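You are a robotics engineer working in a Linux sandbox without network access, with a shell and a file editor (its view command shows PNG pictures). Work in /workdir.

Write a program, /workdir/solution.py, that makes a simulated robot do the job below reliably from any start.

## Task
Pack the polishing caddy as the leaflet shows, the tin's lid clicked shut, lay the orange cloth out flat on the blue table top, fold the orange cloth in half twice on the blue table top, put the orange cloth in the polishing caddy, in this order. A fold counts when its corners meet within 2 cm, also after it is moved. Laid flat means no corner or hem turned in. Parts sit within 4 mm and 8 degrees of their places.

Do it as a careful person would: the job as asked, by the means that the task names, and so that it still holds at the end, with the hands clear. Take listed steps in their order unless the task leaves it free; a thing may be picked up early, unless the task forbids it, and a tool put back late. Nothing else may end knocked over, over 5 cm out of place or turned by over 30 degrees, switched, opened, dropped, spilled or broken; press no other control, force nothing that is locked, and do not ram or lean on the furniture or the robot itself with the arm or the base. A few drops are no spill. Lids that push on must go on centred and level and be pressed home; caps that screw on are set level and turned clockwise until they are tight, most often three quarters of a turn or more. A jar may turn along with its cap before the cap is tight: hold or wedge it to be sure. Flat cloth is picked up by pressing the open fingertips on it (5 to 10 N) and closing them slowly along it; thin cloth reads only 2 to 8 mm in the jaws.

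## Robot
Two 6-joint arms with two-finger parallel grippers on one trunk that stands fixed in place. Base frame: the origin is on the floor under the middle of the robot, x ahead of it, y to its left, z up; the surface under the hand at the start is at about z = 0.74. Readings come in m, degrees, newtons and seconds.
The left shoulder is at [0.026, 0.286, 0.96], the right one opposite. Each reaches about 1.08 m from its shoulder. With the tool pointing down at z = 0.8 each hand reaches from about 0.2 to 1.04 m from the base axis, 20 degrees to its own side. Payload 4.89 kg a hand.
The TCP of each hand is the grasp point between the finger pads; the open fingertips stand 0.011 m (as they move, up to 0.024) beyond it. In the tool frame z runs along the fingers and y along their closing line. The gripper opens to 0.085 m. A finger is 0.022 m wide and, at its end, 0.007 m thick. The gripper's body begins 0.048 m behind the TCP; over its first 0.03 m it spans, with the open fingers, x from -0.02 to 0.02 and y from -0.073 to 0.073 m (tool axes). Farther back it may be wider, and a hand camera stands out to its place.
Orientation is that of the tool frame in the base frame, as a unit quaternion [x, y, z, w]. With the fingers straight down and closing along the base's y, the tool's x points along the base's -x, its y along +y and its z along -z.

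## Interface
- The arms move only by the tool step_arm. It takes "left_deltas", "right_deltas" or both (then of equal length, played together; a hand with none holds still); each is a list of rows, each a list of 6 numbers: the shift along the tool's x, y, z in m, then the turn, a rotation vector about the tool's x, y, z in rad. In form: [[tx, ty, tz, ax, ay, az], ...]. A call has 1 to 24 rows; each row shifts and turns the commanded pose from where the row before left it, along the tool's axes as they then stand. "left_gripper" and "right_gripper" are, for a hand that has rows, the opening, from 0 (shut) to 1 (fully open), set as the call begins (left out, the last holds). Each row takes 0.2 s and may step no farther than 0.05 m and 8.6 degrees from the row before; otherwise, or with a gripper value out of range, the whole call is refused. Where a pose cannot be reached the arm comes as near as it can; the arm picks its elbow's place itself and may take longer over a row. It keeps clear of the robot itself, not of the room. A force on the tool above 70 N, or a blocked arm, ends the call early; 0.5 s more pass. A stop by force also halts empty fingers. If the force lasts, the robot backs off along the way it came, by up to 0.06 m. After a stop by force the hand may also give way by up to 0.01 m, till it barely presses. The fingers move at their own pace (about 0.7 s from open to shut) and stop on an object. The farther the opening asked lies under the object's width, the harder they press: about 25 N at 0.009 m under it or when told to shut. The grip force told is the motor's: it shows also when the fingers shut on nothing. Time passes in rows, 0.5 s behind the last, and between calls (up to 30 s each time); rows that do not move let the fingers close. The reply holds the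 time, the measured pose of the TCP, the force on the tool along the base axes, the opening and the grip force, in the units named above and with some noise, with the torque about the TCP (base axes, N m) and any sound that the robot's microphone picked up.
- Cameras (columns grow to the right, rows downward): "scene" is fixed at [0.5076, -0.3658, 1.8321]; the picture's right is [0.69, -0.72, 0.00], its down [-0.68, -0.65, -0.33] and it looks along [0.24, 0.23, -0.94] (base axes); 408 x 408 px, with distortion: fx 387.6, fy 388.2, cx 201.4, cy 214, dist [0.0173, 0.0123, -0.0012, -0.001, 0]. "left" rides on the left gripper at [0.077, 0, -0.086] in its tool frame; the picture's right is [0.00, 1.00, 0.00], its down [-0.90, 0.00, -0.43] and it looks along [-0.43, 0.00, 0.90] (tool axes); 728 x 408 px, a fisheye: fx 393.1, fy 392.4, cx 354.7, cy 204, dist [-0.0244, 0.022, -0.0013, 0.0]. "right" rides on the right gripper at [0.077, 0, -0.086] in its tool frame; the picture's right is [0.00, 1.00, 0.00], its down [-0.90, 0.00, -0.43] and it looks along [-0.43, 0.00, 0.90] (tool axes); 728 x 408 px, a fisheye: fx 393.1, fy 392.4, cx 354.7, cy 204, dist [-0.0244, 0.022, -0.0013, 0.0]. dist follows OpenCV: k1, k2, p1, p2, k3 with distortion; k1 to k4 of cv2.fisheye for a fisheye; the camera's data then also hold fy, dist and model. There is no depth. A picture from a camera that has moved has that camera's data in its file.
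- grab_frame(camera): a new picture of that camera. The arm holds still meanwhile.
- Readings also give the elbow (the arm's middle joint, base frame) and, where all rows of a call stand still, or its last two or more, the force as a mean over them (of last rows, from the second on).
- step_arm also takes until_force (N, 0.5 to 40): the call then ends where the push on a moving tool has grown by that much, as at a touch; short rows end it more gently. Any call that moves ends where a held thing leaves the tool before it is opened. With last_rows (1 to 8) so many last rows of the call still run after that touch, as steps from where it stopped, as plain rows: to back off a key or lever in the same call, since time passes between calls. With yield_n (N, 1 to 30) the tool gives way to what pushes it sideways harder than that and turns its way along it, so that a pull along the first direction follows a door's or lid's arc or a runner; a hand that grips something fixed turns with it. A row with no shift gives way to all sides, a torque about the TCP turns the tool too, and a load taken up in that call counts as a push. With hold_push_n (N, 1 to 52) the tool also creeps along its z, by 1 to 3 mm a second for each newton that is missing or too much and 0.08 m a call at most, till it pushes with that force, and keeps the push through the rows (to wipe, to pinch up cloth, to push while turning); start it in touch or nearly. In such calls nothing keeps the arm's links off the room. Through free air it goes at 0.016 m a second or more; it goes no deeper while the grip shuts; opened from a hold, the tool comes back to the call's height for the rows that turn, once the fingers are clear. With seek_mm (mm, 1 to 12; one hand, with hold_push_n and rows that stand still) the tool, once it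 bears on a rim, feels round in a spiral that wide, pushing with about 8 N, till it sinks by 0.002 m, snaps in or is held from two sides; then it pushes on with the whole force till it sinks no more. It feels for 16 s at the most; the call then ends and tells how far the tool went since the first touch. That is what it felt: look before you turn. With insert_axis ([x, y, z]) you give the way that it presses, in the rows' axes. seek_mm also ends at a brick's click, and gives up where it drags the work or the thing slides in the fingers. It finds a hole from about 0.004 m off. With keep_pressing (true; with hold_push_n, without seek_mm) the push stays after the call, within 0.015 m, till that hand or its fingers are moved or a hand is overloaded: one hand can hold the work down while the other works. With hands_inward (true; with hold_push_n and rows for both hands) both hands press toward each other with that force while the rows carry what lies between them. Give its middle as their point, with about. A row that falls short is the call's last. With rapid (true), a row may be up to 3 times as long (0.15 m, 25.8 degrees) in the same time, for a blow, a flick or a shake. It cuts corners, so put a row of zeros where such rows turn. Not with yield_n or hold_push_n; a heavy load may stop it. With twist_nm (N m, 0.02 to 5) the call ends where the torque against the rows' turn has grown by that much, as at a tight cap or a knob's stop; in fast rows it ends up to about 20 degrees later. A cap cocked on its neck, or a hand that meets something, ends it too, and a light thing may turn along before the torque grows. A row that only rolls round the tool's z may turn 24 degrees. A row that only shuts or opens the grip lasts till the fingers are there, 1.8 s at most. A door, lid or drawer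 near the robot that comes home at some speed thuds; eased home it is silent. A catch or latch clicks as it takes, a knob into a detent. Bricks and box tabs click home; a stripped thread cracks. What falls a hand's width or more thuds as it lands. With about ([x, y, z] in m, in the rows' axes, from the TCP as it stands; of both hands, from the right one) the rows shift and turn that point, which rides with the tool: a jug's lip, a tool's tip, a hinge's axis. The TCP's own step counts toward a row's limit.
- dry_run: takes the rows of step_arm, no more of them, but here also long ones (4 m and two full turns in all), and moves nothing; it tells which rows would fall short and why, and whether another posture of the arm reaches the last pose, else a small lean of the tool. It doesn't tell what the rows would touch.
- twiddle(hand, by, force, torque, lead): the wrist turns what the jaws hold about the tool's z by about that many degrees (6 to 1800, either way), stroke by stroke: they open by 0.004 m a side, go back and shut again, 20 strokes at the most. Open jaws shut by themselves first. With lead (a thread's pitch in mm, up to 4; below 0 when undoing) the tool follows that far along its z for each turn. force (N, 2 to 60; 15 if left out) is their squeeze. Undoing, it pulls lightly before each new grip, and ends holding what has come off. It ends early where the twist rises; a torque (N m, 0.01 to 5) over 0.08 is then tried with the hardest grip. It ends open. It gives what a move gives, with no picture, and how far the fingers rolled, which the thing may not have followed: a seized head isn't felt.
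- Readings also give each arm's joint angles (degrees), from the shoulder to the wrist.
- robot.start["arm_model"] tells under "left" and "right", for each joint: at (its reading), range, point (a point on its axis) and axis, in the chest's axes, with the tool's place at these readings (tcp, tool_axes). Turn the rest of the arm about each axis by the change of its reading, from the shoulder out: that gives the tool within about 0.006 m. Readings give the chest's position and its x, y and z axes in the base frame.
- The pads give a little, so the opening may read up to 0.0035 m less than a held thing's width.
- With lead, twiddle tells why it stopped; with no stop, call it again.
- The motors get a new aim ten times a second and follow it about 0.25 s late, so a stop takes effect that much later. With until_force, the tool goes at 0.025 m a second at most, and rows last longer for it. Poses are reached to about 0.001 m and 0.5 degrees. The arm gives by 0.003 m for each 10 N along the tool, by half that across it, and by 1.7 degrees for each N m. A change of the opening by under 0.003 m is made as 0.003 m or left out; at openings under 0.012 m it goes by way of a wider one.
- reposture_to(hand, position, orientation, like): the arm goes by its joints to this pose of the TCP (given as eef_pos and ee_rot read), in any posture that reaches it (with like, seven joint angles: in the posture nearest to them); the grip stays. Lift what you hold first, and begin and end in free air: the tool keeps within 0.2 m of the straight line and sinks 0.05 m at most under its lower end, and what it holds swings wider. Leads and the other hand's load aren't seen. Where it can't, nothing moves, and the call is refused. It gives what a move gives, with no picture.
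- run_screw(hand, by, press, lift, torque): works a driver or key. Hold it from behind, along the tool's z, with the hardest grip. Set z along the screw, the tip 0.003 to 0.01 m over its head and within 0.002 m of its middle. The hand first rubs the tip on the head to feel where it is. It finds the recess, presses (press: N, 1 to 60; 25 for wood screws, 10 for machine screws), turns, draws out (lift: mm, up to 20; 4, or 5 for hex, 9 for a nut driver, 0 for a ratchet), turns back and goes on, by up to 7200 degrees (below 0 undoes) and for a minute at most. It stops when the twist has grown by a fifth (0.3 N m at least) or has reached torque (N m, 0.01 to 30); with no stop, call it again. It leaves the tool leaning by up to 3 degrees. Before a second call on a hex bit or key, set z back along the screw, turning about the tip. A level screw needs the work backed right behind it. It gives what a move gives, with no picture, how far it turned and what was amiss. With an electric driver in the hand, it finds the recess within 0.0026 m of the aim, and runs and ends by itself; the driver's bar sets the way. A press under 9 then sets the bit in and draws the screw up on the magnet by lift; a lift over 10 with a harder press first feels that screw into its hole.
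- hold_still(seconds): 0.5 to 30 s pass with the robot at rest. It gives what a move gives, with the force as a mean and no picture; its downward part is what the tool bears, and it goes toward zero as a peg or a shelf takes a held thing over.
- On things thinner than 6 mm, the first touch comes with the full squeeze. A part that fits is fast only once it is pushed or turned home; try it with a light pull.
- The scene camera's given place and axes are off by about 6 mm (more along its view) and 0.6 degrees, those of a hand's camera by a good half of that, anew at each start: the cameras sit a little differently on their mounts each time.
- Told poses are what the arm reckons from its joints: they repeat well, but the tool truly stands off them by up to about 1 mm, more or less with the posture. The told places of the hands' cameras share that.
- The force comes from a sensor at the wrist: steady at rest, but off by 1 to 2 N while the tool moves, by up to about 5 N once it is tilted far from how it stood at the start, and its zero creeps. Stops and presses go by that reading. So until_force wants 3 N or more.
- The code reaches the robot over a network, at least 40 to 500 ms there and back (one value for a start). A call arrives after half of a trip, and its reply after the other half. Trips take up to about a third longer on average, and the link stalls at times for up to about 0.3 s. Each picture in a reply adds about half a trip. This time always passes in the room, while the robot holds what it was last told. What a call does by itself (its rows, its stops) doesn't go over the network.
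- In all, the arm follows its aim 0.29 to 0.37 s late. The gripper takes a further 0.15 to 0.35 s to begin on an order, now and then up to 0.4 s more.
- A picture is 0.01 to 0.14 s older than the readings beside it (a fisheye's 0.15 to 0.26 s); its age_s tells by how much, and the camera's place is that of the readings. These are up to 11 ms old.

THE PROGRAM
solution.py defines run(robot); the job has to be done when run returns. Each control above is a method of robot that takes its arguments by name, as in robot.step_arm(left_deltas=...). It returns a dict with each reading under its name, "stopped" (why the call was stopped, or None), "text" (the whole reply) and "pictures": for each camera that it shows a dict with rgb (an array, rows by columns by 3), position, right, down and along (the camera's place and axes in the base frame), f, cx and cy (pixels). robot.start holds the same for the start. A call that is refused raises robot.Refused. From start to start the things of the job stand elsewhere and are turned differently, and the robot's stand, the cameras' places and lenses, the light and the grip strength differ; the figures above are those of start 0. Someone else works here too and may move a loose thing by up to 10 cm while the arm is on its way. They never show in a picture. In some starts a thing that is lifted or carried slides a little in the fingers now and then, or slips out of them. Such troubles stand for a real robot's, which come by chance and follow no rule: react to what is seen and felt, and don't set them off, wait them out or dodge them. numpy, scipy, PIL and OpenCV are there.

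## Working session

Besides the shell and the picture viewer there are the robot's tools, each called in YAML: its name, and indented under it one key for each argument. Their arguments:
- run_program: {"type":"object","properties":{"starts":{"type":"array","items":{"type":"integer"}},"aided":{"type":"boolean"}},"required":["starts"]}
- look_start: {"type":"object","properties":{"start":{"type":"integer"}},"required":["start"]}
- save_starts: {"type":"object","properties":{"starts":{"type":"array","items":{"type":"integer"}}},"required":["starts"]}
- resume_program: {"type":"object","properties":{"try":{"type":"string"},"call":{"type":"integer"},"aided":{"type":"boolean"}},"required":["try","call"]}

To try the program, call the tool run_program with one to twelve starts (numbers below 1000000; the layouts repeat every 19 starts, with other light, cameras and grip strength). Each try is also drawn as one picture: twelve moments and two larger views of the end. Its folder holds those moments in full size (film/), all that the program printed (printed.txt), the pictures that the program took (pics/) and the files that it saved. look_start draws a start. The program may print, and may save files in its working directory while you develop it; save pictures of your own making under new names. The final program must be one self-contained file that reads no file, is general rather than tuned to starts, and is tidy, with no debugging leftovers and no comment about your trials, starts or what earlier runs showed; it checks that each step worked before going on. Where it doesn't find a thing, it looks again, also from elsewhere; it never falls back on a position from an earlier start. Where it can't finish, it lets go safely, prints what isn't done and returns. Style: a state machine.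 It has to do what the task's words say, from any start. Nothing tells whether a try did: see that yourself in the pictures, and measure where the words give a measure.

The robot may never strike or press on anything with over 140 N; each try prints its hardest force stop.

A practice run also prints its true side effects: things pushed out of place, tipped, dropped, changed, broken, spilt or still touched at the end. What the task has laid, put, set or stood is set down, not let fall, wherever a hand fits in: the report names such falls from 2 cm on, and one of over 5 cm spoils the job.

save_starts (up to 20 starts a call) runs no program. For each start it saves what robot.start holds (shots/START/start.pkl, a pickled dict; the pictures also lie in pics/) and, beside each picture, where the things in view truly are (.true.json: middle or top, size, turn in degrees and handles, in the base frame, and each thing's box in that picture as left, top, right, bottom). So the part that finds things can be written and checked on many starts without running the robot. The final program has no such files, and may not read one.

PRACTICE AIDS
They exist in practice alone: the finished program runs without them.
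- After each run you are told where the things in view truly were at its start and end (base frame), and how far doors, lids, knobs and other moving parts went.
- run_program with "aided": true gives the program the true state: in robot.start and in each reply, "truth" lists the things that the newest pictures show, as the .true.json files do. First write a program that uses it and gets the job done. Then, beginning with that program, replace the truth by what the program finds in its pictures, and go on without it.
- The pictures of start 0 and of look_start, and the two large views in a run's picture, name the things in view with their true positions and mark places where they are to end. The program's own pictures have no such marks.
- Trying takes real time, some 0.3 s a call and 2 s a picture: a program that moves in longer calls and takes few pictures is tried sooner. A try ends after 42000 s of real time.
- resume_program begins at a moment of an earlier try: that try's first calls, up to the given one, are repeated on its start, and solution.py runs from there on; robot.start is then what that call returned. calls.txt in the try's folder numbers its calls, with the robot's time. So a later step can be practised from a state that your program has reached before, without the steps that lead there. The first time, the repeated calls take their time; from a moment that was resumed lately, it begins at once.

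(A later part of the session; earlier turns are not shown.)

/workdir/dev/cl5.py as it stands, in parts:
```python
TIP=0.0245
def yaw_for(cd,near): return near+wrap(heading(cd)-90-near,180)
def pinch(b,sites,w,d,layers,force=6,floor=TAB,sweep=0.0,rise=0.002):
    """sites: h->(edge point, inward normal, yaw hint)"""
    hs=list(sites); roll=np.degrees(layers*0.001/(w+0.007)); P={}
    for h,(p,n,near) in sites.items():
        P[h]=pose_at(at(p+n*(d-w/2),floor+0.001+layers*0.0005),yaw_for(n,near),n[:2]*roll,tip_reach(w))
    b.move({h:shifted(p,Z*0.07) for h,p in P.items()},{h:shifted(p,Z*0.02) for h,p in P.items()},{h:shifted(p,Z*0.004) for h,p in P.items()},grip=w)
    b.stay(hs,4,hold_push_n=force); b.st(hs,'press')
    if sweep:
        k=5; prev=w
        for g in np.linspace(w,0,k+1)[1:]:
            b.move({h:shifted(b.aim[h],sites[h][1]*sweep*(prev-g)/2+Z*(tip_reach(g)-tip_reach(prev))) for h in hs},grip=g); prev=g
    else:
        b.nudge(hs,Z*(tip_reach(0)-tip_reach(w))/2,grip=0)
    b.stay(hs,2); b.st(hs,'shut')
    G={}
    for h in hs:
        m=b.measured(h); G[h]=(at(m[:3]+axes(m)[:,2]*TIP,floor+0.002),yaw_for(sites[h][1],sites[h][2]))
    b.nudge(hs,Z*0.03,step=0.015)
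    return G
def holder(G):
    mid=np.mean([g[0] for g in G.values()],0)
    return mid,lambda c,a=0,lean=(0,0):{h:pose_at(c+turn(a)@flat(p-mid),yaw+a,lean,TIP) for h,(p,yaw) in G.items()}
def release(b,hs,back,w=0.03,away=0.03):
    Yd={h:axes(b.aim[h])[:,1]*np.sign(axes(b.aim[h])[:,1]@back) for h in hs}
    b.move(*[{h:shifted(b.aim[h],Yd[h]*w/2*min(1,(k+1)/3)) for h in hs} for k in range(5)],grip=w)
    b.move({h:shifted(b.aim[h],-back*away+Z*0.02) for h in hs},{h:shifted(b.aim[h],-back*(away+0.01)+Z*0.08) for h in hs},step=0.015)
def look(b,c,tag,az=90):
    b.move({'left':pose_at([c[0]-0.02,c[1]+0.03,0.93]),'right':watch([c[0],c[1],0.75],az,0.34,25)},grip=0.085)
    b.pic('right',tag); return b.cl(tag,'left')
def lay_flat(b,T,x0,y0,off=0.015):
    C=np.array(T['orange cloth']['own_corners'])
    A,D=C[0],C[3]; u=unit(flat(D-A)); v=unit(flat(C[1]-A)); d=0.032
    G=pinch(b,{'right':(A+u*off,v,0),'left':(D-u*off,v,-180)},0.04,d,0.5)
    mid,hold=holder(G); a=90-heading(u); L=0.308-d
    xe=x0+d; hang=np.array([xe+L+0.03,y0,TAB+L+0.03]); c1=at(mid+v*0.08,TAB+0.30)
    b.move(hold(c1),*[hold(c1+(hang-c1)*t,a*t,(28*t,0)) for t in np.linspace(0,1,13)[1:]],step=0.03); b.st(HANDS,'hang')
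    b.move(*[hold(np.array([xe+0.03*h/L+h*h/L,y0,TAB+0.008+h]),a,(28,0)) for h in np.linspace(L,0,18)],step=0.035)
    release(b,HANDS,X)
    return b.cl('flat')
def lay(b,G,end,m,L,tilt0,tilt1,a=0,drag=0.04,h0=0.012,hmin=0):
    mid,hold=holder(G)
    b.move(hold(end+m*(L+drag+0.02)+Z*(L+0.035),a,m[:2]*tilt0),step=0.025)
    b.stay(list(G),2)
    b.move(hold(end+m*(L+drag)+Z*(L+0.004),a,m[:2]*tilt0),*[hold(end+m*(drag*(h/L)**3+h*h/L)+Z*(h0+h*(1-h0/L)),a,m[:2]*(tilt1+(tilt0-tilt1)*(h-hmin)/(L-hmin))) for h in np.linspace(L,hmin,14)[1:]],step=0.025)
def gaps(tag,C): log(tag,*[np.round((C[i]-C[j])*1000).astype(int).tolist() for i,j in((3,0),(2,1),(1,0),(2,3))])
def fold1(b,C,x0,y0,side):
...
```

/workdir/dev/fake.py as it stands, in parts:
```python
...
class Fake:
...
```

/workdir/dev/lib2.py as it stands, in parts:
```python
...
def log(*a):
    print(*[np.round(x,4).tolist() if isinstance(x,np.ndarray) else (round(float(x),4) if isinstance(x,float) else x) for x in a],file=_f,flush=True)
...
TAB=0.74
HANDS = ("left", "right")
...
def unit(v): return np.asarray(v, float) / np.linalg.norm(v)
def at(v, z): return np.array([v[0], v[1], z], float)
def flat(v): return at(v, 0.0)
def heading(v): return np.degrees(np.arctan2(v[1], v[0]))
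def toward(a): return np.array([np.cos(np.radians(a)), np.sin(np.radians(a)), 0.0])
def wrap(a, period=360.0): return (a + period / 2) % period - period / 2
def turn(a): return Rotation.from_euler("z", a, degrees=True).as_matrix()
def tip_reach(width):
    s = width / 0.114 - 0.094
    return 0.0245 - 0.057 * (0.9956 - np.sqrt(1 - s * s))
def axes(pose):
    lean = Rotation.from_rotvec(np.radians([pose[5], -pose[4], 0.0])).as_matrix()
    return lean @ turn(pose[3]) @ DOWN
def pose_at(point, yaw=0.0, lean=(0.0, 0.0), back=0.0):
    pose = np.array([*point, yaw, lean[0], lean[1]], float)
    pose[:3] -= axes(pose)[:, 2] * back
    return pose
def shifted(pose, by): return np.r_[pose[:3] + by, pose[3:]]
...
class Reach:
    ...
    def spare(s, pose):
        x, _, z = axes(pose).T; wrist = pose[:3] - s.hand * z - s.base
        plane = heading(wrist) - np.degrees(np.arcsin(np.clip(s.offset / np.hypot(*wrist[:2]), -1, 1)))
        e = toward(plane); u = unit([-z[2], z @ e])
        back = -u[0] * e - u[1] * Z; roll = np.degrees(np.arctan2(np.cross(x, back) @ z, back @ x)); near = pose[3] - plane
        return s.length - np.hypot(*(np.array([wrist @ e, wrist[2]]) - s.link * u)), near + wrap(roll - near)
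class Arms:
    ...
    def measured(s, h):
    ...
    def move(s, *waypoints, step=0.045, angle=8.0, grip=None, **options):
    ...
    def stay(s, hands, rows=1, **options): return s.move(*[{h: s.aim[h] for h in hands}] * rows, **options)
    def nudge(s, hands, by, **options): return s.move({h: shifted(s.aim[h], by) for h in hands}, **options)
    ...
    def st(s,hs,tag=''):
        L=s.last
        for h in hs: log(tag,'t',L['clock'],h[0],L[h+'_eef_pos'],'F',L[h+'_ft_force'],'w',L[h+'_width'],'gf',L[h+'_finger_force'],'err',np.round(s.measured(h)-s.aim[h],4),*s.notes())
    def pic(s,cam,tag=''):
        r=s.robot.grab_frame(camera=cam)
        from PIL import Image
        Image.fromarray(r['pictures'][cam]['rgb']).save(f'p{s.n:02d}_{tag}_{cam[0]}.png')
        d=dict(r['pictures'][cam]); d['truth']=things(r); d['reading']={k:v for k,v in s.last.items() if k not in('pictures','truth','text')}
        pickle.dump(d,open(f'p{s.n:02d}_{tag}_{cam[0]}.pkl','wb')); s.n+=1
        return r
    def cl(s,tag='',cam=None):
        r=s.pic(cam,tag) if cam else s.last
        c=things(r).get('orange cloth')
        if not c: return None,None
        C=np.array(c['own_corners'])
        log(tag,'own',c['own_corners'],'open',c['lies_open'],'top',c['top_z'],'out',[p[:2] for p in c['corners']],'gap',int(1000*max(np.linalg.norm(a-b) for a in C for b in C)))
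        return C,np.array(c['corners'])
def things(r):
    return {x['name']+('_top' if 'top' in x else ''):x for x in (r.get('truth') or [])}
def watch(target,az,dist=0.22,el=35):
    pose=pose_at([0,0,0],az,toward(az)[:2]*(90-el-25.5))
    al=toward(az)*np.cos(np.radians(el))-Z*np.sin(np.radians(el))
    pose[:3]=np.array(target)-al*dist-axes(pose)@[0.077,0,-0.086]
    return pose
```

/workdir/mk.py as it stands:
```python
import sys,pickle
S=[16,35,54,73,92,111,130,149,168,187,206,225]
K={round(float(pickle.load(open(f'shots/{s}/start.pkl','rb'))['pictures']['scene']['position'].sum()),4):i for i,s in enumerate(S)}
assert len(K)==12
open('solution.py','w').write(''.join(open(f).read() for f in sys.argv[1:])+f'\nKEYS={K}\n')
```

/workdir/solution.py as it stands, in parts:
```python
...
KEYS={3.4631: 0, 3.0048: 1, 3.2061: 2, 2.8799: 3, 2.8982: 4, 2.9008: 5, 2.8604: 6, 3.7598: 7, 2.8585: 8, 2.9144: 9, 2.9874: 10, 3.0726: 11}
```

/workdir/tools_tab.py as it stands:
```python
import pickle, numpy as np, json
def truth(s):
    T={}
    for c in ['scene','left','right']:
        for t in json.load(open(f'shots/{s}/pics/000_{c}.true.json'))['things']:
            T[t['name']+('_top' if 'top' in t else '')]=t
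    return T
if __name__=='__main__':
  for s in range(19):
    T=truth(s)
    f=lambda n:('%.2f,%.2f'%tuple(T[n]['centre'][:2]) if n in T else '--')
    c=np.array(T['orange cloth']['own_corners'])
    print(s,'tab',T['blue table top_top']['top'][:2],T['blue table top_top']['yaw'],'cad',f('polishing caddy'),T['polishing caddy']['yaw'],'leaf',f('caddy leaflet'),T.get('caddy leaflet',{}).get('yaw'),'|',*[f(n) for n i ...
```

View /workdir/tmp/m.png

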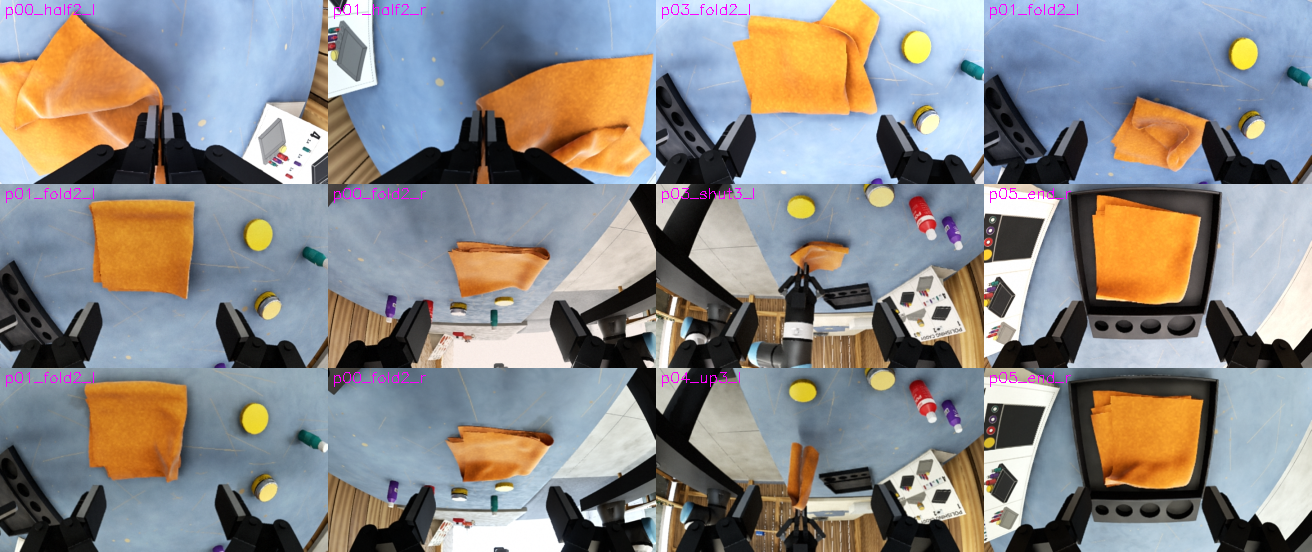

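```bash
cd /workdir
python3 - <<'E'
s=open('dev/cl5.py').read()
s=s[:s.index('def gaps')]
s=s.replace("(D-u*off,v,-180)","(D-u*off,v,0)").replace("c1=at(mid+v*0.08,TAB+0.30)","c1=at(mid+v*0.07,TAB+0.27)")
s=s.replace("def pinch(b,sites,w,d,layers,force=6,floor=TAB,sweep=0.0,rise=0.002):","def pinch(b,sites,w,d,layers,force=6,floor=TAB,sweep=0.0,tag=''):")
s=s.replace("    b.nudge(hs,Z*0.03,step=0.015)\n","    if tag: b.cl(tag); [b.pic(h,tag) for h in hs]\n    b.nudge(hs,Z*0.03,step=0.015)\n")
open('dev/cl5.py','w').write(s)
E
cat > dev/e7.py <<'E'
def fold1(b,C,x0,y0,w,ins,force,dl,tilt,a):
    e=unit(flat(C[2]+C[3]-C[0]-C[1])); n=np.cross(e,Z)
    G=pinch(b,{'right':((C[0]+C[1])/2+e*ins+n*dl,n,90),'left':((C[2]+C[3])/2-e*ins+n*dl,n,90)},w,w/2,0,force=force,tag='shut1')
    mid,hold=holder(G); L=0.156-w/2
    b.move(hold(mid+Z*(L+0.04)),step=0.025); b.st(HANDS,'up1'); b.cl('up1','right')
    if a: lay(b,G,np.array([x0+0.157,y0+0.075,TAB]),-Y,L,0,tilt,a=-heading(e))
    else: lay(b,G,np.array([x0+0.06,0.02,TAB]),X,L,0,tilt,a=90-heading(e))
    b.cl('over1'); release(b,HANDS,-Y if a else X)
    return b.cl('fold1')
def fold2(b,C,O,x0,y0,two,w,ins,force,dl,tilt):
    k=0 if two else 1
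    O=O[np.argsort(O[:,k])]; N=O[:2][np.argsort(O[:2,1-k])]; F=O[2:][np.argsort(O[2:,1-k])]
    e=unit(flat(F.sum(0)-N.sum(0))); M=(N+F)/2+e*dl; s=unit(flat(M[1]-M[0])); n=np.cross(s,Z)
    if two:
        b.move({'right':pose_at([M[0][0]-0.08,M[0][1]-0.10,0.90],45),'left':pose_at([M[1][0]+0.08,M[1][1]+0.08,0.92],-45)},{'right':pose_at([M[0][0],M[0][1]-0.03,0.90],90),'left':pose_at([M[1][0],M[1][1]+0.03,0.90],-90)})
        G=pinch(b,{'right':(M[0]+s*ins,n,90),'left':(M[1]-s*ins,n,-90)},w,w/2,0,force=force,tag='shut2')
    else:
        b.move({'right':pose_at([M[0][0]+0.05,M[0][1]-0.10,0.90],45),'left':pose_at([0.6,0.3,0.97],0)})
        G=pinch(b,{'right':(M.mean(0)+s*ins,n,0)},w,w/2,0,force=force,tag='shut2')
    mid,hold=holder(G); L=0.156-w/2
    b.move(hold(mid+Z*(L+0.04)),step=0.025); b.st(list(G),'up2'); b.cl('up2')
    lay(b,G,np.array([x0+0.06,y0-0.04,TAB]),X,L,0,tilt,a=-heading(e),h0=0.015); b.cl('over2'); release(b,list(G),X)
    return -X
def grab(b,p,n,yaw,w,depth,tilt,h):
    P=pose_at(at(p+n*depth,TAB+h+np.sin(np.radians(tilt))*(w/2+0.007)),yaw,n[:2]*tilt,tip_reach(w))
    b.move({'right':shifted(P,-n*0.05+Z*0.06)},{'right':shifted(P,-n*0.04)},grip=w)
    b.move({'right':P},step=0.01); b.st(['right'],'press')
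    y=axes(P)[:,1]; y=y*np.sign(y[2]); z=axes(P)[:,2]
    b.stay(['right'],4,grip=0); b.st(['right'],'shut'); b.cl('shut3','left')
    m=b.measured('right'); G={'right':(at(m[:3]+axes(m)[:,2]*TIP,TAB+0.002),yaw)}
    b.nudge(['right'],Z*0.03,step=0.015)
    return G
def carry(b,C,O,sp,kind,w,d,sweep,tilt1):
    O=O[np.argsort(-(O@sp))]; s=unit(flat(O[0]-O[1])); n=np.cross(s,Z); n*=-np.sign(n@sp)
    K=things(b.pic('scene','precarry')).get('polishing caddy'); ky=K['yaw']; c=at(K['centre'],0.744)+turn(ky)@[0,-0.034,0]
    ms=[toward(ky),toward(ky+180)]; m=max(ms,key=lambda v:v@(c-[0.06,-0.42,0]))
    a=wrap(heading(m)-heading(n)); yaw=yaw_for(n,90); log('carry',ky,heading(m),a,yaw)
    b.move({'left':watch(at(O.mean(0),0.78),-90,0.42,22),'right':pose_at(at(O[:2].mean(0),0.92),yaw)})
    if kind=='P':
        G=pinch(b,{'right':(O[:2].mean(0),n,yaw)},w,d,3,force=8,sweep=sweep,tag='shut3')
    else: G=grab(b,O[:2].mean(0),n,yaw,w,d,sweep,0.003)
    mid,hold=holder(G); L=float((C.mean(0)-mid)@n)+0.005
    b.move(hold(mid+n*0.05+Z*(L+0.05),0,n[:2]*10),step=0.025); b.st(['right'],'up3'); b.cl('up3','left')
    end=c-m*(L/2-0.012); log('L',L)
    b.move(hold(at(mid+n*0.05,TAB+L+0.11),0,n[:2]*10),hold(at(end+m*(L+0.06),TAB+L+0.11),a,m[:2]*10))
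    lay(b,G,end,m,L,10,tilt1,a=a,h0=0.012 if kind=='P' else 0.02); b.st(['right'],'over3'); b.cl('over3')
    release(b,['right'],m,away=0.0)
    b.move({'right':pose_at(at(c,0.93)-toward(b.aim['right'][3])*0.02,b.aim['right'][3])},grip=0.085)
    C,O=b.cl('end','right'); log('tray',[np.round(turn(-ky)@(o-c),3).tolist() for o in O])
VAR=[((.05,.015,8,0,30,1),(1,.05,.018,8,0,30),('P',.04,.025,1,0)),
((.05,.015,8,.005,30,1),(1,.05,.018,8,.005,30),('P',.04,.025,0,0)),
((.05,.015,8,-.005,30,1),(1,.05,.018,8,-.005,30),('T',.04,.015,45,30)),
((.05,.03,8,0,30,1),(1,.05,.03,8,0,30),('T',.04,.025,45,30)),
((.04,.015,8,0,30,1),(1,.04,.018,8,0,30),('P',.05,.03,1,0)),
((.04,.03,10,0,45,1),(1,.04,.03,10,0,45),('T',.05,.02,30,20)),
((.05,.015,11,0,45,1),(1,.05,.018,11,0,45),('T',.04,.02,60,35)),
((.05,.05,10,0,45,1),(1,.06,.03,11,0,45),('P',.04,.02,0.5,0)),
((.05,.015,8,0,30,0),(0,.05,0,8,0,30),('P',.04,.025,1,0)),
((.05,.015,10,.003,45,0),(0,.04,0,10,0,45),('T',.04,.02,45,30)),
((.045,.02,10,-.003,45,0),(0,.05,.03,10,0,45),('P',.05,.03,0,0)),
((.06,.02,10,0,45,0),(0,.06,0,11,0,45),('T',.05,.02,30,20))]
def run(robot):
    try: go(robot)
    except Exception: log(traceback.format_exc()[-600:])
def go(robot):
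    b=Arms(robot); k=KEYS[round(float(robot.start['pictures']['scene']['position'].sum()),4)]
    V=VAR[k]; log(k,V); T=things(robot.start); x0=T['blue table top_top']['top'][0]-0.39+0.04; y0=0.0
    C,O=lay_flat(b,T,x0,y0)
    if np.linalg.norm(C[1]-C[2])<0.27 or np.linalg.norm(C[0]-C[2])<0.39: return
    y0=0.055; C,O=fold1(b,C,x0,y0,*V[0])
    sp=fold2(b,C,O,x0,y0,*V[1])
    C,O=look(b,[x0+0.13,0.02],'fold2')
    if max(np.linalg.norm(a-c) for a in C for c in C)>0.08: return
    carry(b,C,O,sp,*V[2])
E
cat > tmp/t.py <<'E'
import sys; sys.path.insert(0,'/workdir/dev')
from fake import *
np.set_printoptions(suppress=True)
def setup(n):
    f=Fake(n); g={}; exec(open('/workdir/solution.py').read(),g)
    b=g['Arms'](f); RR={h:g['Reach'](f.start,h) for h in('left','right')}; op=b.path
    def path(w,*a,op=op):
        P=op(w,*a)
        for h,ps in P.items():
            v=np.array([RR[h].spare(p) for p in ps]); i=v[:,0].argmin()
            if v[i,0]<0.012 or abs(v[:,1]).max()>170: print('  tight',h,sys._getframe(2).f_code.co_name,ps[i].round(2),v[i,0].round(3),abs(v[:,1]).max().round())
        return P
    b.path=path
    return f,g,b
for mode in (0,6,7,8,9):
    f,g,b=setup(16); T=g['things'](f.start); V=g['VAR'][mode]
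    g['lay_flat'](b,T,0.51,0)
    C=np.array([[0.516,-0.157,0.741],[0.824,-0.158,0.744],[0.822,0.159,0.741],[0.517,0.156,0.741]])
    g['fold1'](b,C,0.51,0.055,*V[0])
    O=np.array([[0.51,-0.01,0.74],[0.82,-0.01,0.74],[0.82,0.14,0.74],[0.51,0.14,0.74]]) if V[1][0] else np.array([[0.55,-0.14,0.74],[0.70,-0.14,0.74],[0.70,0.17,0.74],[0.55,0.17,0.74]])
    sp=g['fold2'](b,C,O,0.51,0.055,*V[1]); g['look'](b,[0.6,0],'x')
    O=np.array([[0.55,-0.06,0.74],[0.70,-0.06,0.74],[0.70,0.09,0.74],[0.55,0.09,0.74]]); C=np.tile(O[1],(4,1))
    g['carry'](b,C,O,sp,*V[2]); print(f.t)
E
python3 mk.py dev/lib2.py dev/cl5.py dev/e7.py; python3 tmp/t.py
cat > an.py <<'E'
import sys,glob,re,ast,numpy as np
np.set_printoptions(suppress=True,linewidth=200)
def rot(a): a=np.radians(a); return np.array([[np.cos(a),-np.sin(a),0],[np.sin(a),np.cos(a),0],[0,0,1]])
for f in sorted(glob.glob(f'runs/{sys.argv[1]}_start*/log.txt'),key=lambda f:int(re.search(r'start(\d+)',f)[1])):
    L=open(f).read().split('\n'); print('#',re.search(r'start(\d+)',f)[1],L[0].replace(' ','')); ky=0; out=[]; W=[]
    for l in L:
        if l.startswith('carry'): ky=float(l.split()[3])
        if l.startswith(('SHORT','STOP','Trace','<run')): out.append(l[:140])
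        m=re.match(r'(up\d) t \S+ (.) .* w (\S+) gf',l)
        if m: W.append(m[2]+'%.1f'%(1000*float(m[3])))
        m=re.match(r'(\w+) own (\[\[.*?\]\]) open (\S+) top (\S+) .*gap (\d+)',l)
        if not m: continue
        t=m[1]; C=np.array(ast.literal_eval(m[2]))*1000; i=lambda v:','.join('%d'%round(x) for x in v)
        if t in('over3','end'): C=C@rot(ky)
        if t=='flat' and float(m[3])<0.98: out.append('flat '+m[3])
        if t in('up1','fold1'): out.append(f'{t} {i(C[1]-C[0])} {i(C[2]-C[3])}')
        if t in sys.argv[2:] or t in('fold2','end'): out.append(f'{t}[{m[5]} h{round(float(m[4])*1000-740)}] '+' '.join(i((c-C.mean(0))[:3 if t[0]=='u' else 2]) for c in C))
    print('  ',' | '.join(out),' w',*W)
E
```

```text
  tight left lay [ 0.81 -0.06  0.93 -0.    0.    0.  ] 0.008 97.0
  tight left stay [ 0.81 -0.06  0.93 -0.    0.    0.  ] 0.008 24.0
106.20000000000005
  tight left lay [ 0.81 -0.06  0.93 -0.    0.    0.  ] 0.008 97.0
  tight left stay [ 0.81 -0.06  0.93 -0.    0.    0.  ] 0.008 24.0
  tight right release [  0.52   0.18   0.86   0.     0.   -45.  ] -0.002 60.0
104.00000000000003
  tight right release [  0.56   0.18   0.86   0.     0.   -45.  ] -0.019 58.0
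107.20000000000005
109.80000000000004
106.60000000000004
```

```bash
cd /workdir; sed -i 's/TAB\]),-Y,L,0,tilt,a=-heading(e))/TAB]),-Y,L,10,min(tilt,40),a=-heading(e))/; s/release(b,HANDS,-Y if a else X)/release(b,HANDS,-Y if a else X,away=0.01)/' dev/e7.py; sed -i 's/y0=0.055; C,O/y0=0.045; C,O/' dev/e7.py; sed -i 's/0.51,0.055/0.51,0.045/g' tmp/t.py; python3 mk.py dev/lib2.py dev/cl5.py dev/e7.py; python3 tmp/t.py; python3 an.py 010 | tail -4
```

```text
105.80000000000005
103.60000000000004
106.80000000000005
109.60000000000005
106.40000000000005
# 206 10(1,('spine',8,0,0.05),(0.06,0.04,1,15))
   fold1 316,-3,0 319,-7,-1 | fold2[31 h35] -8,-15 2,2 10,11 -4,2 | end[32 h38] 0,-18 -12,-2 9,13 3,7  w l2.8 r2.8 l11.9 r5.3 r4.9
# 225 11(-1,('spine',8,0,0.06),(0.06,0.04,0,15))
   fold1 316,3,-1 317,3,0 | fold2[50 h43] -12,-22 -18,-10 18,20 12,12 | end[42 h45] 3,-19 -24,-8 10,18 10,9  w l2.4 r2.4 l6.8 r8.4 r2.8
```

run_program:
  starts: [16,35,54,73,92,111,130,149,168,187,206,225]
  aided: true

```text
start 16: the program ran to its end; ended at 92 s after 41 calls; force stops 0; side effects: none; picture: runs/011_start16/film.png
truly, at the start (base frame, m): polishing caddy middle [0.789, -0.351, 0.755], turned 21.0 degrees; wax tin middle [0.74, 0.288, 0.757], turned -71.0 degrees; polish bottle middle [0.84, 0.263, 0.788], turned -67.0 degrees; tire shine bottle middle [0.956, 0.225, 0.783], turned 150.0 degrees; glass cleaner bottle middle [0.62, 0.373, 0.778], turned 99.0 degrees; wax tin lid middle [0.595, 0.231, 0.746], turned -145.0 degrees; orange cloth middle [0.658, 0.021, 0.743], its own corners [[0.52, 0.133, 0.741], [0.546, -0.173, 0.747], [0.639, 0.113, 0.742], [0.827, 0.153, 0.741]], 64% lying open; blue table top top [0.86, -0.02, 0.74], turned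 -90.0 degrees; polishing caddy top [0.801, -0.383, 0.744], turned 21.0 degrees
truly, at the end (base frame, m): polishing caddy middle [0.789, -0.351, 0.755], turned 21.0 degrees; wax tin middle [0.74, 0.288, 0.757], turned -71.0 degrees; polish bottle middle [0.84, 0.263, 0.788], turned -67.0 degrees; tire shine bottle middle [0.956, 0.225, 0.783], turned 150.0 degrees; glass cleaner bottle middle [0.62, 0.373, 0.778], turned 99.0 degrees; wax tin lid middle [0.595, 0.231, 0.746], turned -145.0 degrees; orange cloth middle [0.626, 0.023, 0.75], its own corners [[0.707, 0.022, 0.741], [0.681, -0.035, 0.741], [0.707, -0.07, 0.741], [0.731, -0.033, 0.746]], 32% lying open; blue table top top [0.86, -0.02, 0.74], turned -90.0 degrees

start 35: the program ran to its end; ended at 91 s after 41 calls; force stops 0; side effects: none; picture: runs/011_start35/film.png
truly, at the start (base frame, m): polishing caddy middle [0.789, -0.351, 0.755], turned 21.0 degrees; wax tin middle [0.74, 0.288, 0.757], turned -71.0 degrees; polish bottle middle [0.84, 0.263, 0.788], turned -67.0 degrees; tire shine bottle middle [0.956, 0.225, 0.783], turned 150.0 degrees; glass cleaner bottle middle [0.62, 0.373, 0.778], turned 99.0 degrees; wax tin lid middle [0.595, 0.231, 0.746], turned -145.0 degrees; orange cloth middle [0.658, 0.021, 0.743], its own corners [[0.52, 0.133, 0.741], [0.546, -0.173, 0.747], [0.639, 0.113, 0.742], [0.827, 0.153, 0.741]], 64% lying open; blue table top top [0.86, -0.02, 0.74], turned -90.0 degrees; polishing caddy top [0.801, -0.383, 0.744], turned 21.0 degrees
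truly, at the end (base frame, m): polishing caddy middle [0.789, -0.351, 0.755], turned 21.0 degrees; wax tin middle [0.74, 0.288, 0.757], turned -71.0 degrees; polish bottle middle [0.84, 0.263, 0.788], turned -67.0 degrees; tire shine bottle middle [0.956, 0.225, 0.783], turned 150.0 degrees; glass cleaner bottle middle [0.62, 0.373, 0.778], turned 99.0 degrees; wax tin lid middle [0.595, 0.231, 0.746], turned -145.0 degrees; orange cloth middle [0.636, 0.022, 0.751], its own corners [[0.699, 0.016, 0.741], [0.71, -0.043, 0.741], [0.688, -0.075, 0.741], [0.742, 0.028, 0.755]], 29% lying open; blue table top top [0.86, -0.02, 0.74], turned -90.0 degrees; polishing caddy top [0.801, -0.383, 0.744], turned 21.0 degrees

start 54: the program ran to its end; ended at 119 s after 58 calls; force stops 0; side effects: none; picture: runs/011_start54/film.png
truly, at the start (base frame, m): polishing caddy middle [0.788, -0.352, 0.755], turned 21.0 degrees; wax tin middle [0.74, 0.288, 0.757], turned -71.0 degrees; polish bottle middle [0.84, 0.262, 0.788], turned -67.0 degrees; tire shine bottle middle [0.957, 0.225, 0.783], turned 150.0 degrees; glass cleaner bottle middle [0.621, 0.373, 0.778], turned 99.0 degrees; wax tin lid middle [0.595, 0.231, 0.746], turned -145.0 degrees; orange cloth middle [0.658, 0.02, 0.743], its own corners [[0.52, 0.133, 0.741], [0.546, -0.174, 0.747], [0.639, 0.113, 0.742], [0.828, 0.153, 0.741]], 64% lying open; blue table top top [0.86, -0.02, 0.74], turned -90.0 degrees; polishing caddy top [0.801, -0.383, 0.744], turned 21.0 degrees
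truly, at the end (base frame, m): polishing caddy middle [0.788, -0.352, 0.755], turned 21.0 degrees; wax tin middle [0.74, 0.288, 0.757], turned -71.0 degrees; polish bottle middle [0.84, 0.262, 0.788], turned -67.0 degrees; tire shine bottle middle [0.957, 0.225, 0.783], turned 150.0 degrees; glass cleaner bottle middle [0.621, 0.373, 0.778], turned 99.0 degrees; wax tin lid middle [0.595, 0.231, 0.746], turned -145.0 degrees; orange cloth middle [0.794, -0.379, 0.75], its own corners [[0.897, -0.415, 0.745], [0.885, -0.421, 0.745], [0.898, -0.418, 0.748], [0.894, -0.411, 0.747]], 28% lying open; blue table top top [0.86, -0.02, 0.74], turned -90.0 degrees; polishing caddy top [0.801, -0.383, 0.744], turned 21.0 degrees; caddy leaflet middle [1.102, -0.241, 0.873], turned -102.0 degrees

start 73: the program ran to its end; ended at 76 s after 41 calls; force stops 0; side effects: none; picture: runs/011_start73/film.png
truly, at the start (base frame, m): polishing caddy middle [0.788, -0.352, 0.755], turned 21.0 degrees; wax tin middle [0.74, 0.288, 0.757], turned -71.0 degrees; polish bottle middle [0.84, 0.262, 0.788], turned -67.0 degrees; tire shine bottle middle [0.957, 0.225, 0.783], turned 150.0 degrees; glass cleaner bottle middle [0.621, 0.373, 0.778], turned 99.0 degrees; wax tin lid middle [0.595, 0.231, 0.746], turned -145.0 degrees; orange cloth middle [0.658, 0.02, 0.743], its own corners [[0.52, 0.133, 0.741], [0.546, -0.174, 0.747], [0.639, 0.113, 0.742], [0.828, 0.153, 0.741]], 64% lying open; blue table top top [0.86, -0.02, 0.74], turned -90.0 degrees; polishing caddy top [0.801, -0.383, 0.744], turned 21.0 degrees
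truly, at the end (base frame, m): polishing caddy middle [0.788, -0.352, 0.755], turned 21.0 degrees; wax tin middle [0.74, 0.288, 0.757], turned -71.0 degrees; polish bottle middle [0.84, 0.262, 0.788], turned -67.0 degrees; tire shine bottle middle [0.957, 0.225, 0.783], turned 150.0 degrees; glass cleaner bottle middle [0.621, 0.373, 0.778], turned 99.0 degrees; wax tin lid middle [0.595, 0.231, 0.746], turned -145.0 degrees; orange cloth middle [0.633, 0.012, 0.747], its own corners [[0.704, 0.013, 0.741], [0.686, -0.079, 0.741], [0.698, -0.077, 0.744], [0.726, -0.018, 0.743]], 29% lying open; blue table top top [0.86, -0.02, 0.74], turned -90.0 degrees

start 92: the program ran to its end; ended at 95 s after 41 calls; force stops 0; side effects: none; picture: runs/011_start92/film.png
truly, at the start (base frame, m): polishing caddy middle [0.789, -0.351, 0.755], turned 21.0 degrees; wax tin middle [0.74, 0.288, 0.757], turned -71.0 degrees; polish bottle middle [0.84, 0.263, 0.788], turned -67.0 degrees; tire shine bottle middle [0.956, 0.225, 0.783], turned 150.0 degrees; glass cleaner bottle middle [0.62, 0.373, 0.778], turned 99.0 degrees; wax tin lid middle [0.595, 0.231, 0.746], turned -145.0 degrees; orange cloth middle [0.658, 0.021, 0.743], its own corners [[0.52, 0.133, 0.741], [0.546, -0.173, 0.747], [0.639, 0.113, 0.742], [0.827, 0.153, 0.741]], 64% lying open; blue table top top [0.86, -0.02, 0.74], turned -90.0 degrees; polishing caddy top [0.801, -0.383, 0.744], turned 21.0 degrees
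truly, at the end (base frame, m): polishing caddy middle [0.789, -0.351, 0.755], turned 21.0 degrees; wax tin middle [0.74, 0.288, 0.757], turned -71.0 degrees; polish bottle middle [0.84, 0.263, 0.788], turned -67.0 degrees; tire shine bottle middle [0.956, 0.225, 0.783], turned 150.0 degrees; glass cleaner bottle middle [0.62, 0.373, 0.778], turned 99.0 degrees; wax tin lid middle [0.595, 0.231, 0.746], turned -145.0 degrees; orange cloth middle [0.666, -0.019, 0.753], its own corners [[0.512, -0.026, 0.741], [0.704, -0.044, 0.757], [0.69, -0.144, 0.741], [0.809, -0.026, 0.75]], 35% lying open; blue table top top [0.86, -0.02, 0.74], turned -90.0 degrees; polishing caddy top [0.801, -0.383, 0.744], turned 21.0 degrees

start 111: the program ran to its end; ended at 88 s after 41 calls; force stops 0; side effects: none; picture: runs/011_start111/film.png
truly, at the start (base frame, m): polishing caddy middle [0.789, -0.351, 0.755], turned 21.0 degrees; wax tin middle [0.74, 0.288, 0.757], turned -71.0 degrees; polish bottle middle [0.84, 0.263, 0.788], turned -67.0 degrees; tire shine bottle middle [0.956, 0.225, 0.783], turned 150.0 degrees; glass cleaner bottle middle [0.62, 0.373, 0.778], turned 99.0 degrees; wax tin lid middle [0.595, 0.231, 0.746], turned -145.0 degrees; orange cloth middle [0.658, 0.021, 0.743], its own corners [[0.52, 0.133, 0.741], [0.546, -0.173, 0.747], [0.639, 0.113, 0.742], [0.827, 0.153, 0.741]], 64% lying open; blue table top top [0.86, -0.02, 0.74], turned -90.0 degrees; polishing caddy top [0.801, -0.383, 0.744], turned 21.0 degrees
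truly, at the end (base frame, m): polishing caddy middle [0.789, -0.351, 0.755], turned 21.0 degrees; wax tin middle [0.74, 0.288, 0.757], turned -71.0 degrees; polish bottle middle [0.84, 0.263, 0.788], turned -67.0 degrees; tire shine bottle middle [0.956, 0.225, 0.783], turned 150.0 degrees; glass cleaner bottle middle [0.62, 0.373, 0.778], turned 99.0 degrees; wax tin lid middle [0.595, 0.231, 0.746], turned -145.0 degrees; orange cloth middle [0.649, 0.038, 0.748], its own corners [[0.683, 0.118, 0.741], [0.698, -0.076, 0.741], [0.709, -0.074, 0.743], [0.758, 0.099, 0.742]], 34% lying open; blue table top top [0.86, -0.02, 0.74], turned -90.0 degrees; polishing caddy top [0.801, -0.383, 0.744], turned 21.0 degrees

start 130: the program ran to its end; ended at 130 s after 58 calls; force stops 0; side effects: none; picture: runs/011_start130/film.png
truly, at the start (base frame, m): polishing caddy middle [0.788, -0.352, 0.755], turned 21.0 degrees; wax tin middle [0.74, 0.288, 0.757], turned -71.0 degrees; polish bottle middle [0.84, 0.262, 0.788], turned -67.0 degrees; tire shine bottle middle [0.957, 0.225, 0.783], turned 150.0 degrees; glass cleaner bottle middle [0.621, 0.373, 0.778], turned 99.0 degrees; wax tin lid middle [0.595, 0.231, 0.746], turned -145.0 degrees; orange cloth middle [0.658, 0.02, 0.743], its own corners [[0.52, 0.133, 0.741], [0.546, -0.174, 0.747], [0.639, 0.113, 0.742], [0.828, 0.153, 0.741]], 64% lying open; blue table top top [0.86, -0.02, 0.74], turned -90.0 degrees; polishing caddy top [0.801, -0.383, 0.744], turned 21.0 degrees
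truly, at the end (base frame, m): polishing caddy middle [0.796, -0.418, 0.755], turned 22.0 degrees; wax tin middle [0.74, 0.288, 0.757], turned -71.0 degrees; polish bottle middle [0.84, 0.262, 0.788], turned -67.0 degrees; tire shine bottle middle [0.957, 0.225, 0.783], turned 150.0 degrees; glass cleaner bottle middle [0.621, 0.373, 0.778], turned 99.0 degrees; wax tin lid middle [0.595, 0.231, 0.746], turned -145.0 degrees; orange cloth middle [0.84, -0.414, 0.758], its own corners [[0.885, -0.288, 0.741], [0.893, -0.489, 0.747], [0.893, -0.474, 0.745], [0.935, -0.317, 0.741]], 35% lying open; blue table top top [0.86, -0.02, 0.74], turned -90.0 degrees; polishing caddy top [0.808, -0.449, 0.744], turned 22.0 degrees; caddy leaflet middle [1.102, -0.241, 0.873], turned -102.0 degrees

start 149: the program ran to its end; ended at 111 s after 63 calls; force stops 0; side effects: none; picture: runs/011_start149/film.png
truly, at the start (base frame, m): polishing caddy middle [0.788, -0.352, 0.755], turned 21.0 degrees; wax tin middle [0.74, 0.288, 0.757], turned -71.0 degrees; polish bottle middle [0.84, 0.262, 0.788], turned -67.0 degrees; tire shine bottle middle [0.957, 0.225, 0.783], turned 150.0 degrees; glass cleaner bottle middle [0.621, 0.373, 0.778], turned 99.0 degrees; wax tin lid middle [0.595, 0.231, 0.746], turned -145.0 degrees; orange cloth middle [0.658, 0.02, 0.743], its own corners [[0.52, 0.133, 0.741], [0.546, -0.174, 0.747], [0.639, 0.113, 0.742], [0.828, 0.153, 0.741]], 64% lying open; blue table top top [0.86, -0.02, 0.74], turned -90.0 degrees; polishing caddy top [0.801, -0.383, 0.744], turned 21.0 degrees
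truly, at the end (base frame, m): polishing caddy middle [0.788, -0.352, 0.755], turned 21.0 degrees; wax tin middle [0.74, 0.288, 0.757], turned -71.0 degrees; polish bottle middle [0.84, 0.262, 0.788], turned -67.0 degrees; tire shine bottle middle [0.957, 0.225, 0.783], turned 150.0 degrees; glass cleaner bottle middle [0.621, 0.373, 0.778], turned 99.0 degrees; wax tin lid middle [0.595, 0.231, 0.746], turned -145.0 degrees; orange cloth middle [0.794, -0.384, 0.749], its own corners [[0.898, -0.432, 0.745], [0.879, -0.443, 0.745], [0.894, -0.428, 0.75], [0.89, -0.421, 0.748]], 28% lying open; blue table top top [0.86, -0.02, 0.74], turned -90.0 degrees; polishing caddy top [0.801, -0.383, 0.744], turned 21.0 degrees; caddy leaflet middle [1.102, -0.241, 0.873], turned -102.0 degrees

start 168: the program ran to its end; ended at 92 s after 41 calls; force stops 0; side effects: none; picture: runs/011_start168/film.png
truly, at the start (base frame, m): polishing caddy middle [0.788, -0.352, 0.755], turned 21.0 degrees; wax tin middle [0.74, 0.288, 0.757], turned -71.0 degrees; polish bottle middle [0.84, 0.262, 0.788], turned -67.0 degrees; tire shine bottle middle [0.957, 0.225, 0.783], turned 150.0 degrees; glass cleaner bottle middle [0.621, 0.373, 0.778], turned 99.0 degrees; wax tin lid middle [0.595, 0.231, 0.746], turned -145.0 degrees; orange cloth middle [0.658, 0.02, 0.743], its own corners [[0.52, 0.133, 0.741], [0.546, -0.174, 0.747], [0.639, 0.113, 0.742], [0.828, 0.153, 0.741]], 64% lying open; blue table top top [0.86, -0.02, 0.74], turned -90.0 degrees; polishing caddy top [0.801, -0.383, 0.744], turned 21.0 degrees
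truly, at the end (base frame, m): polishing caddy middle [0.788, -0.352, 0.755], turned 21.0 degrees; wax tin middle [0.74, 0.288, 0.757], turned -71.0 degrees; polish bottle middle [0.84, 0.262, 0.788], turned -67.0 degrees; tire shine bottle middle [0.957, 0.225, 0.783], turned 150.0 degrees; glass cleaner bottle middle [0.621, 0.373, 0.778], turned 99.0 degrees; wax tin lid middle [0.595, 0.231, 0.746], turned -145.0 degrees; orange cloth middle [0.653, 0.02, 0.754], its own corners [[0.611, 0.004, 0.741], [0.691, -0.093, 0.741], [0.698, -0.091, 0.742], [0.672, 0.117, 0.741]], 30% lying open; blue table top top [0.86, -0.02, 0.74], turned -90.0 degrees; polishing caddy top [0.801, -0.383, 0.744], turned 21.0 degrees

start 187: the program ran to its end; ended at 93 s after 41 calls; force stops 0; side effects: none; picture: runs/011_start187/film.png
truly, at the start (base frame, m): polishing caddy middle [0.788, -0.352, 0.755], turned 21.0 degrees; wax tin middle [0.74, 0.288, 0.757], turned -71.0 degrees; polish bottle middle [0.84, 0.262, 0.788], turned -67.0 degrees; tire shine bottle middle [0.957, 0.225, 0.783], turned 150.0 degrees; glass cleaner bottle middle [0.621, 0.373, 0.778], turned 99.0 degrees; wax tin lid middle [0.595, 0.231, 0.746], turned -145.0 degrees; orange cloth middle [0.658, 0.02, 0.743], its own corners [[0.52, 0.133, 0.741], [0.546, -0.174, 0.747], [0.639, 0.113, 0.742], [0.828, 0.153, 0.741]], 64% lying open; blue table top top [0.86, -0.02, 0.74], turned -90.0 degrees; polishing caddy top [0.801, -0.383, 0.744], turned 21.0 degrees
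truly, at the end (base frame, m): polishing caddy middle [0.788, -0.352, 0.755], turned 21.0 degrees; wax tin middle [0.74, 0.288, 0.757], turned -71.0 degrees; polish bottle middle [0.84, 0.262, 0.788], turned -67.0 degrees; tire shine bottle middle [0.957, 0.225, 0.783], turned 150.0 degrees; glass cleaner bottle middle [0.621, 0.373, 0.778], turned 99.0 degrees; wax tin lid middle [0.595, 0.231, 0.746], turned -145.0 degrees; orange cloth middle [0.654, 0.026, 0.754], its own corners [[0.617, -0.064, 0.741], [0.71, -0.06, 0.741], [0.716, -0.057, 0.741], [0.668, 0.14, 0.749]], 28% lying open; blue table top top [0.86, -0.02, 0.74], turned -90.0 degrees; polishing caddy top [0.801, -0.383, 0.744], turned 21.0 degrees

start 206: the program ran to its end; ended at 134 s after 59 calls; force stops 0; side effects: none; picture: runs/011_start206/film.png
truly, at the start (base frame, m): polishing caddy middle [0.789, -0.351, 0.755], turned 21.0 degrees; wax tin middle [0.74, 0.288, 0.757], turned -71.0 degrees; polish bottle middle [0.84, 0.263, 0.788], turned -67.0 degrees; tire shine bottle middle [0.956, 0.225, 0.783], turned 150.0 degrees; glass cleaner bottle middle [0.62, 0.373, 0.778], turned 99.0 degrees; wax tin lid middle [0.595, 0.231, 0.746], turned -145.0 degrees; orange cloth middle [0.658, 0.021, 0.743], its own corners [[0.52, 0.133, 0.741], [0.546, -0.173, 0.747], [0.639, 0.113, 0.742], [0.827, 0.153, 0.741]], 64% lying open; blue table top top [0.86, -0.02, 0.74], turned -90.0 degrees; polishing caddy top [0.801, -0.383, 0.744], turned 21.0 degrees
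truly, at the end (base frame, m): polishing caddy middle [0.789, -0.351, 0.755], turned 21.0 degrees; wax tin middle [0.74, 0.288, 0.757], turned -71.0 degrees; polish bottle middle [0.84, 0.263, 0.788], turned -67.0 degrees; tire shine bottle middle [0.956, 0.225, 0.783], turned 150.0 degrees; glass cleaner bottle middle [0.62, 0.373, 0.778], turned 99.0 degrees; wax tin lid middle [0.595, 0.231, 0.746], turned -145.0 degrees; orange cloth middle [0.806, -0.381, 0.754], its own corners [[0.905, -0.449, 0.745], [0.839, -0.468, 0.745], [0.899, -0.425, 0.75], [0.901, -0.414, 0.749]], 26% lying open; blue table top top [0.86, -0.02, 0.74], turned -90.0 degrees; polishing caddy top [0.801, -0.383, 0.744], turned 21.0 degrees; caddy leaflet middle [1.102, -0.24, 0.873], turned -102.0 degrees

start 225: the program ran to its end; ended at 110 s after 58 calls; force stops 0; side effects: none; picture: runs/011_start225/film.png
truly, at the start (base frame, m): polishing caddy middle [0.788, -0.352, 0.755], turned 21.0 degrees; wax tin middle [0.74, 0.288, 0.757], turned -71.0 degrees; polish bottle middle [0.84, 0.262, 0.788], turned -67.0 degrees; tire shine bottle middle [0.957, 0.225, 0.783], turned 150.0 degrees; glass cleaner bottle middle [0.621, 0.373, 0.778], turned 99.0 degrees; wax tin lid middle [0.595, 0.231, 0.746], turned -145.0 degrees; orange cloth middle [0.658, 0.02, 0.743], its own corners [[0.52, 0.133, 0.741], [0.546, -0.174, 0.747], [0.639, 0.113, 0.742], [0.828, 0.153, 0.741]], 64% lying open; blue table top top [0.86, -0.02, 0.74], turned -90.0 degrees; polishing caddy top [0.801, -0.383, 0.744], turned 21.0 degrees
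truly, at the end (base frame, m): polishing caddy middle [0.788, -0.352, 0.755], turned 21.0 degrees; wax tin middle [0.74, 0.288, 0.757], turned -71.0 degrees; polish bottle middle [0.84, 0.262, 0.788], turned -67.0 degrees; tire shine bottle middle [0.957, 0.225, 0.783], turned 150.0 degrees; glass cleaner bottle middle [0.621, 0.373, 0.778], turned 99.0 degrees; wax tin lid middle [0.595, 0.231, 0.746], turned -145.0 degrees; orange cloth middle [0.824, -0.358, 0.76], its own corners [[0.811, -0.302, 0.745], [0.877, -0.393, 0.767], [0.887, -0.41, 0.768], [0.922, -0.249, 0.743]], 30% lying open; blue table top top [0.86, -0.02, 0.74], turned -90.0 degrees; polishing caddy top [0.801, -0.383, 0.744], turned 21.0 degrees; caddy leaflet middle [1.102, -0.241, 0.873], turned -102.0 degrees
```

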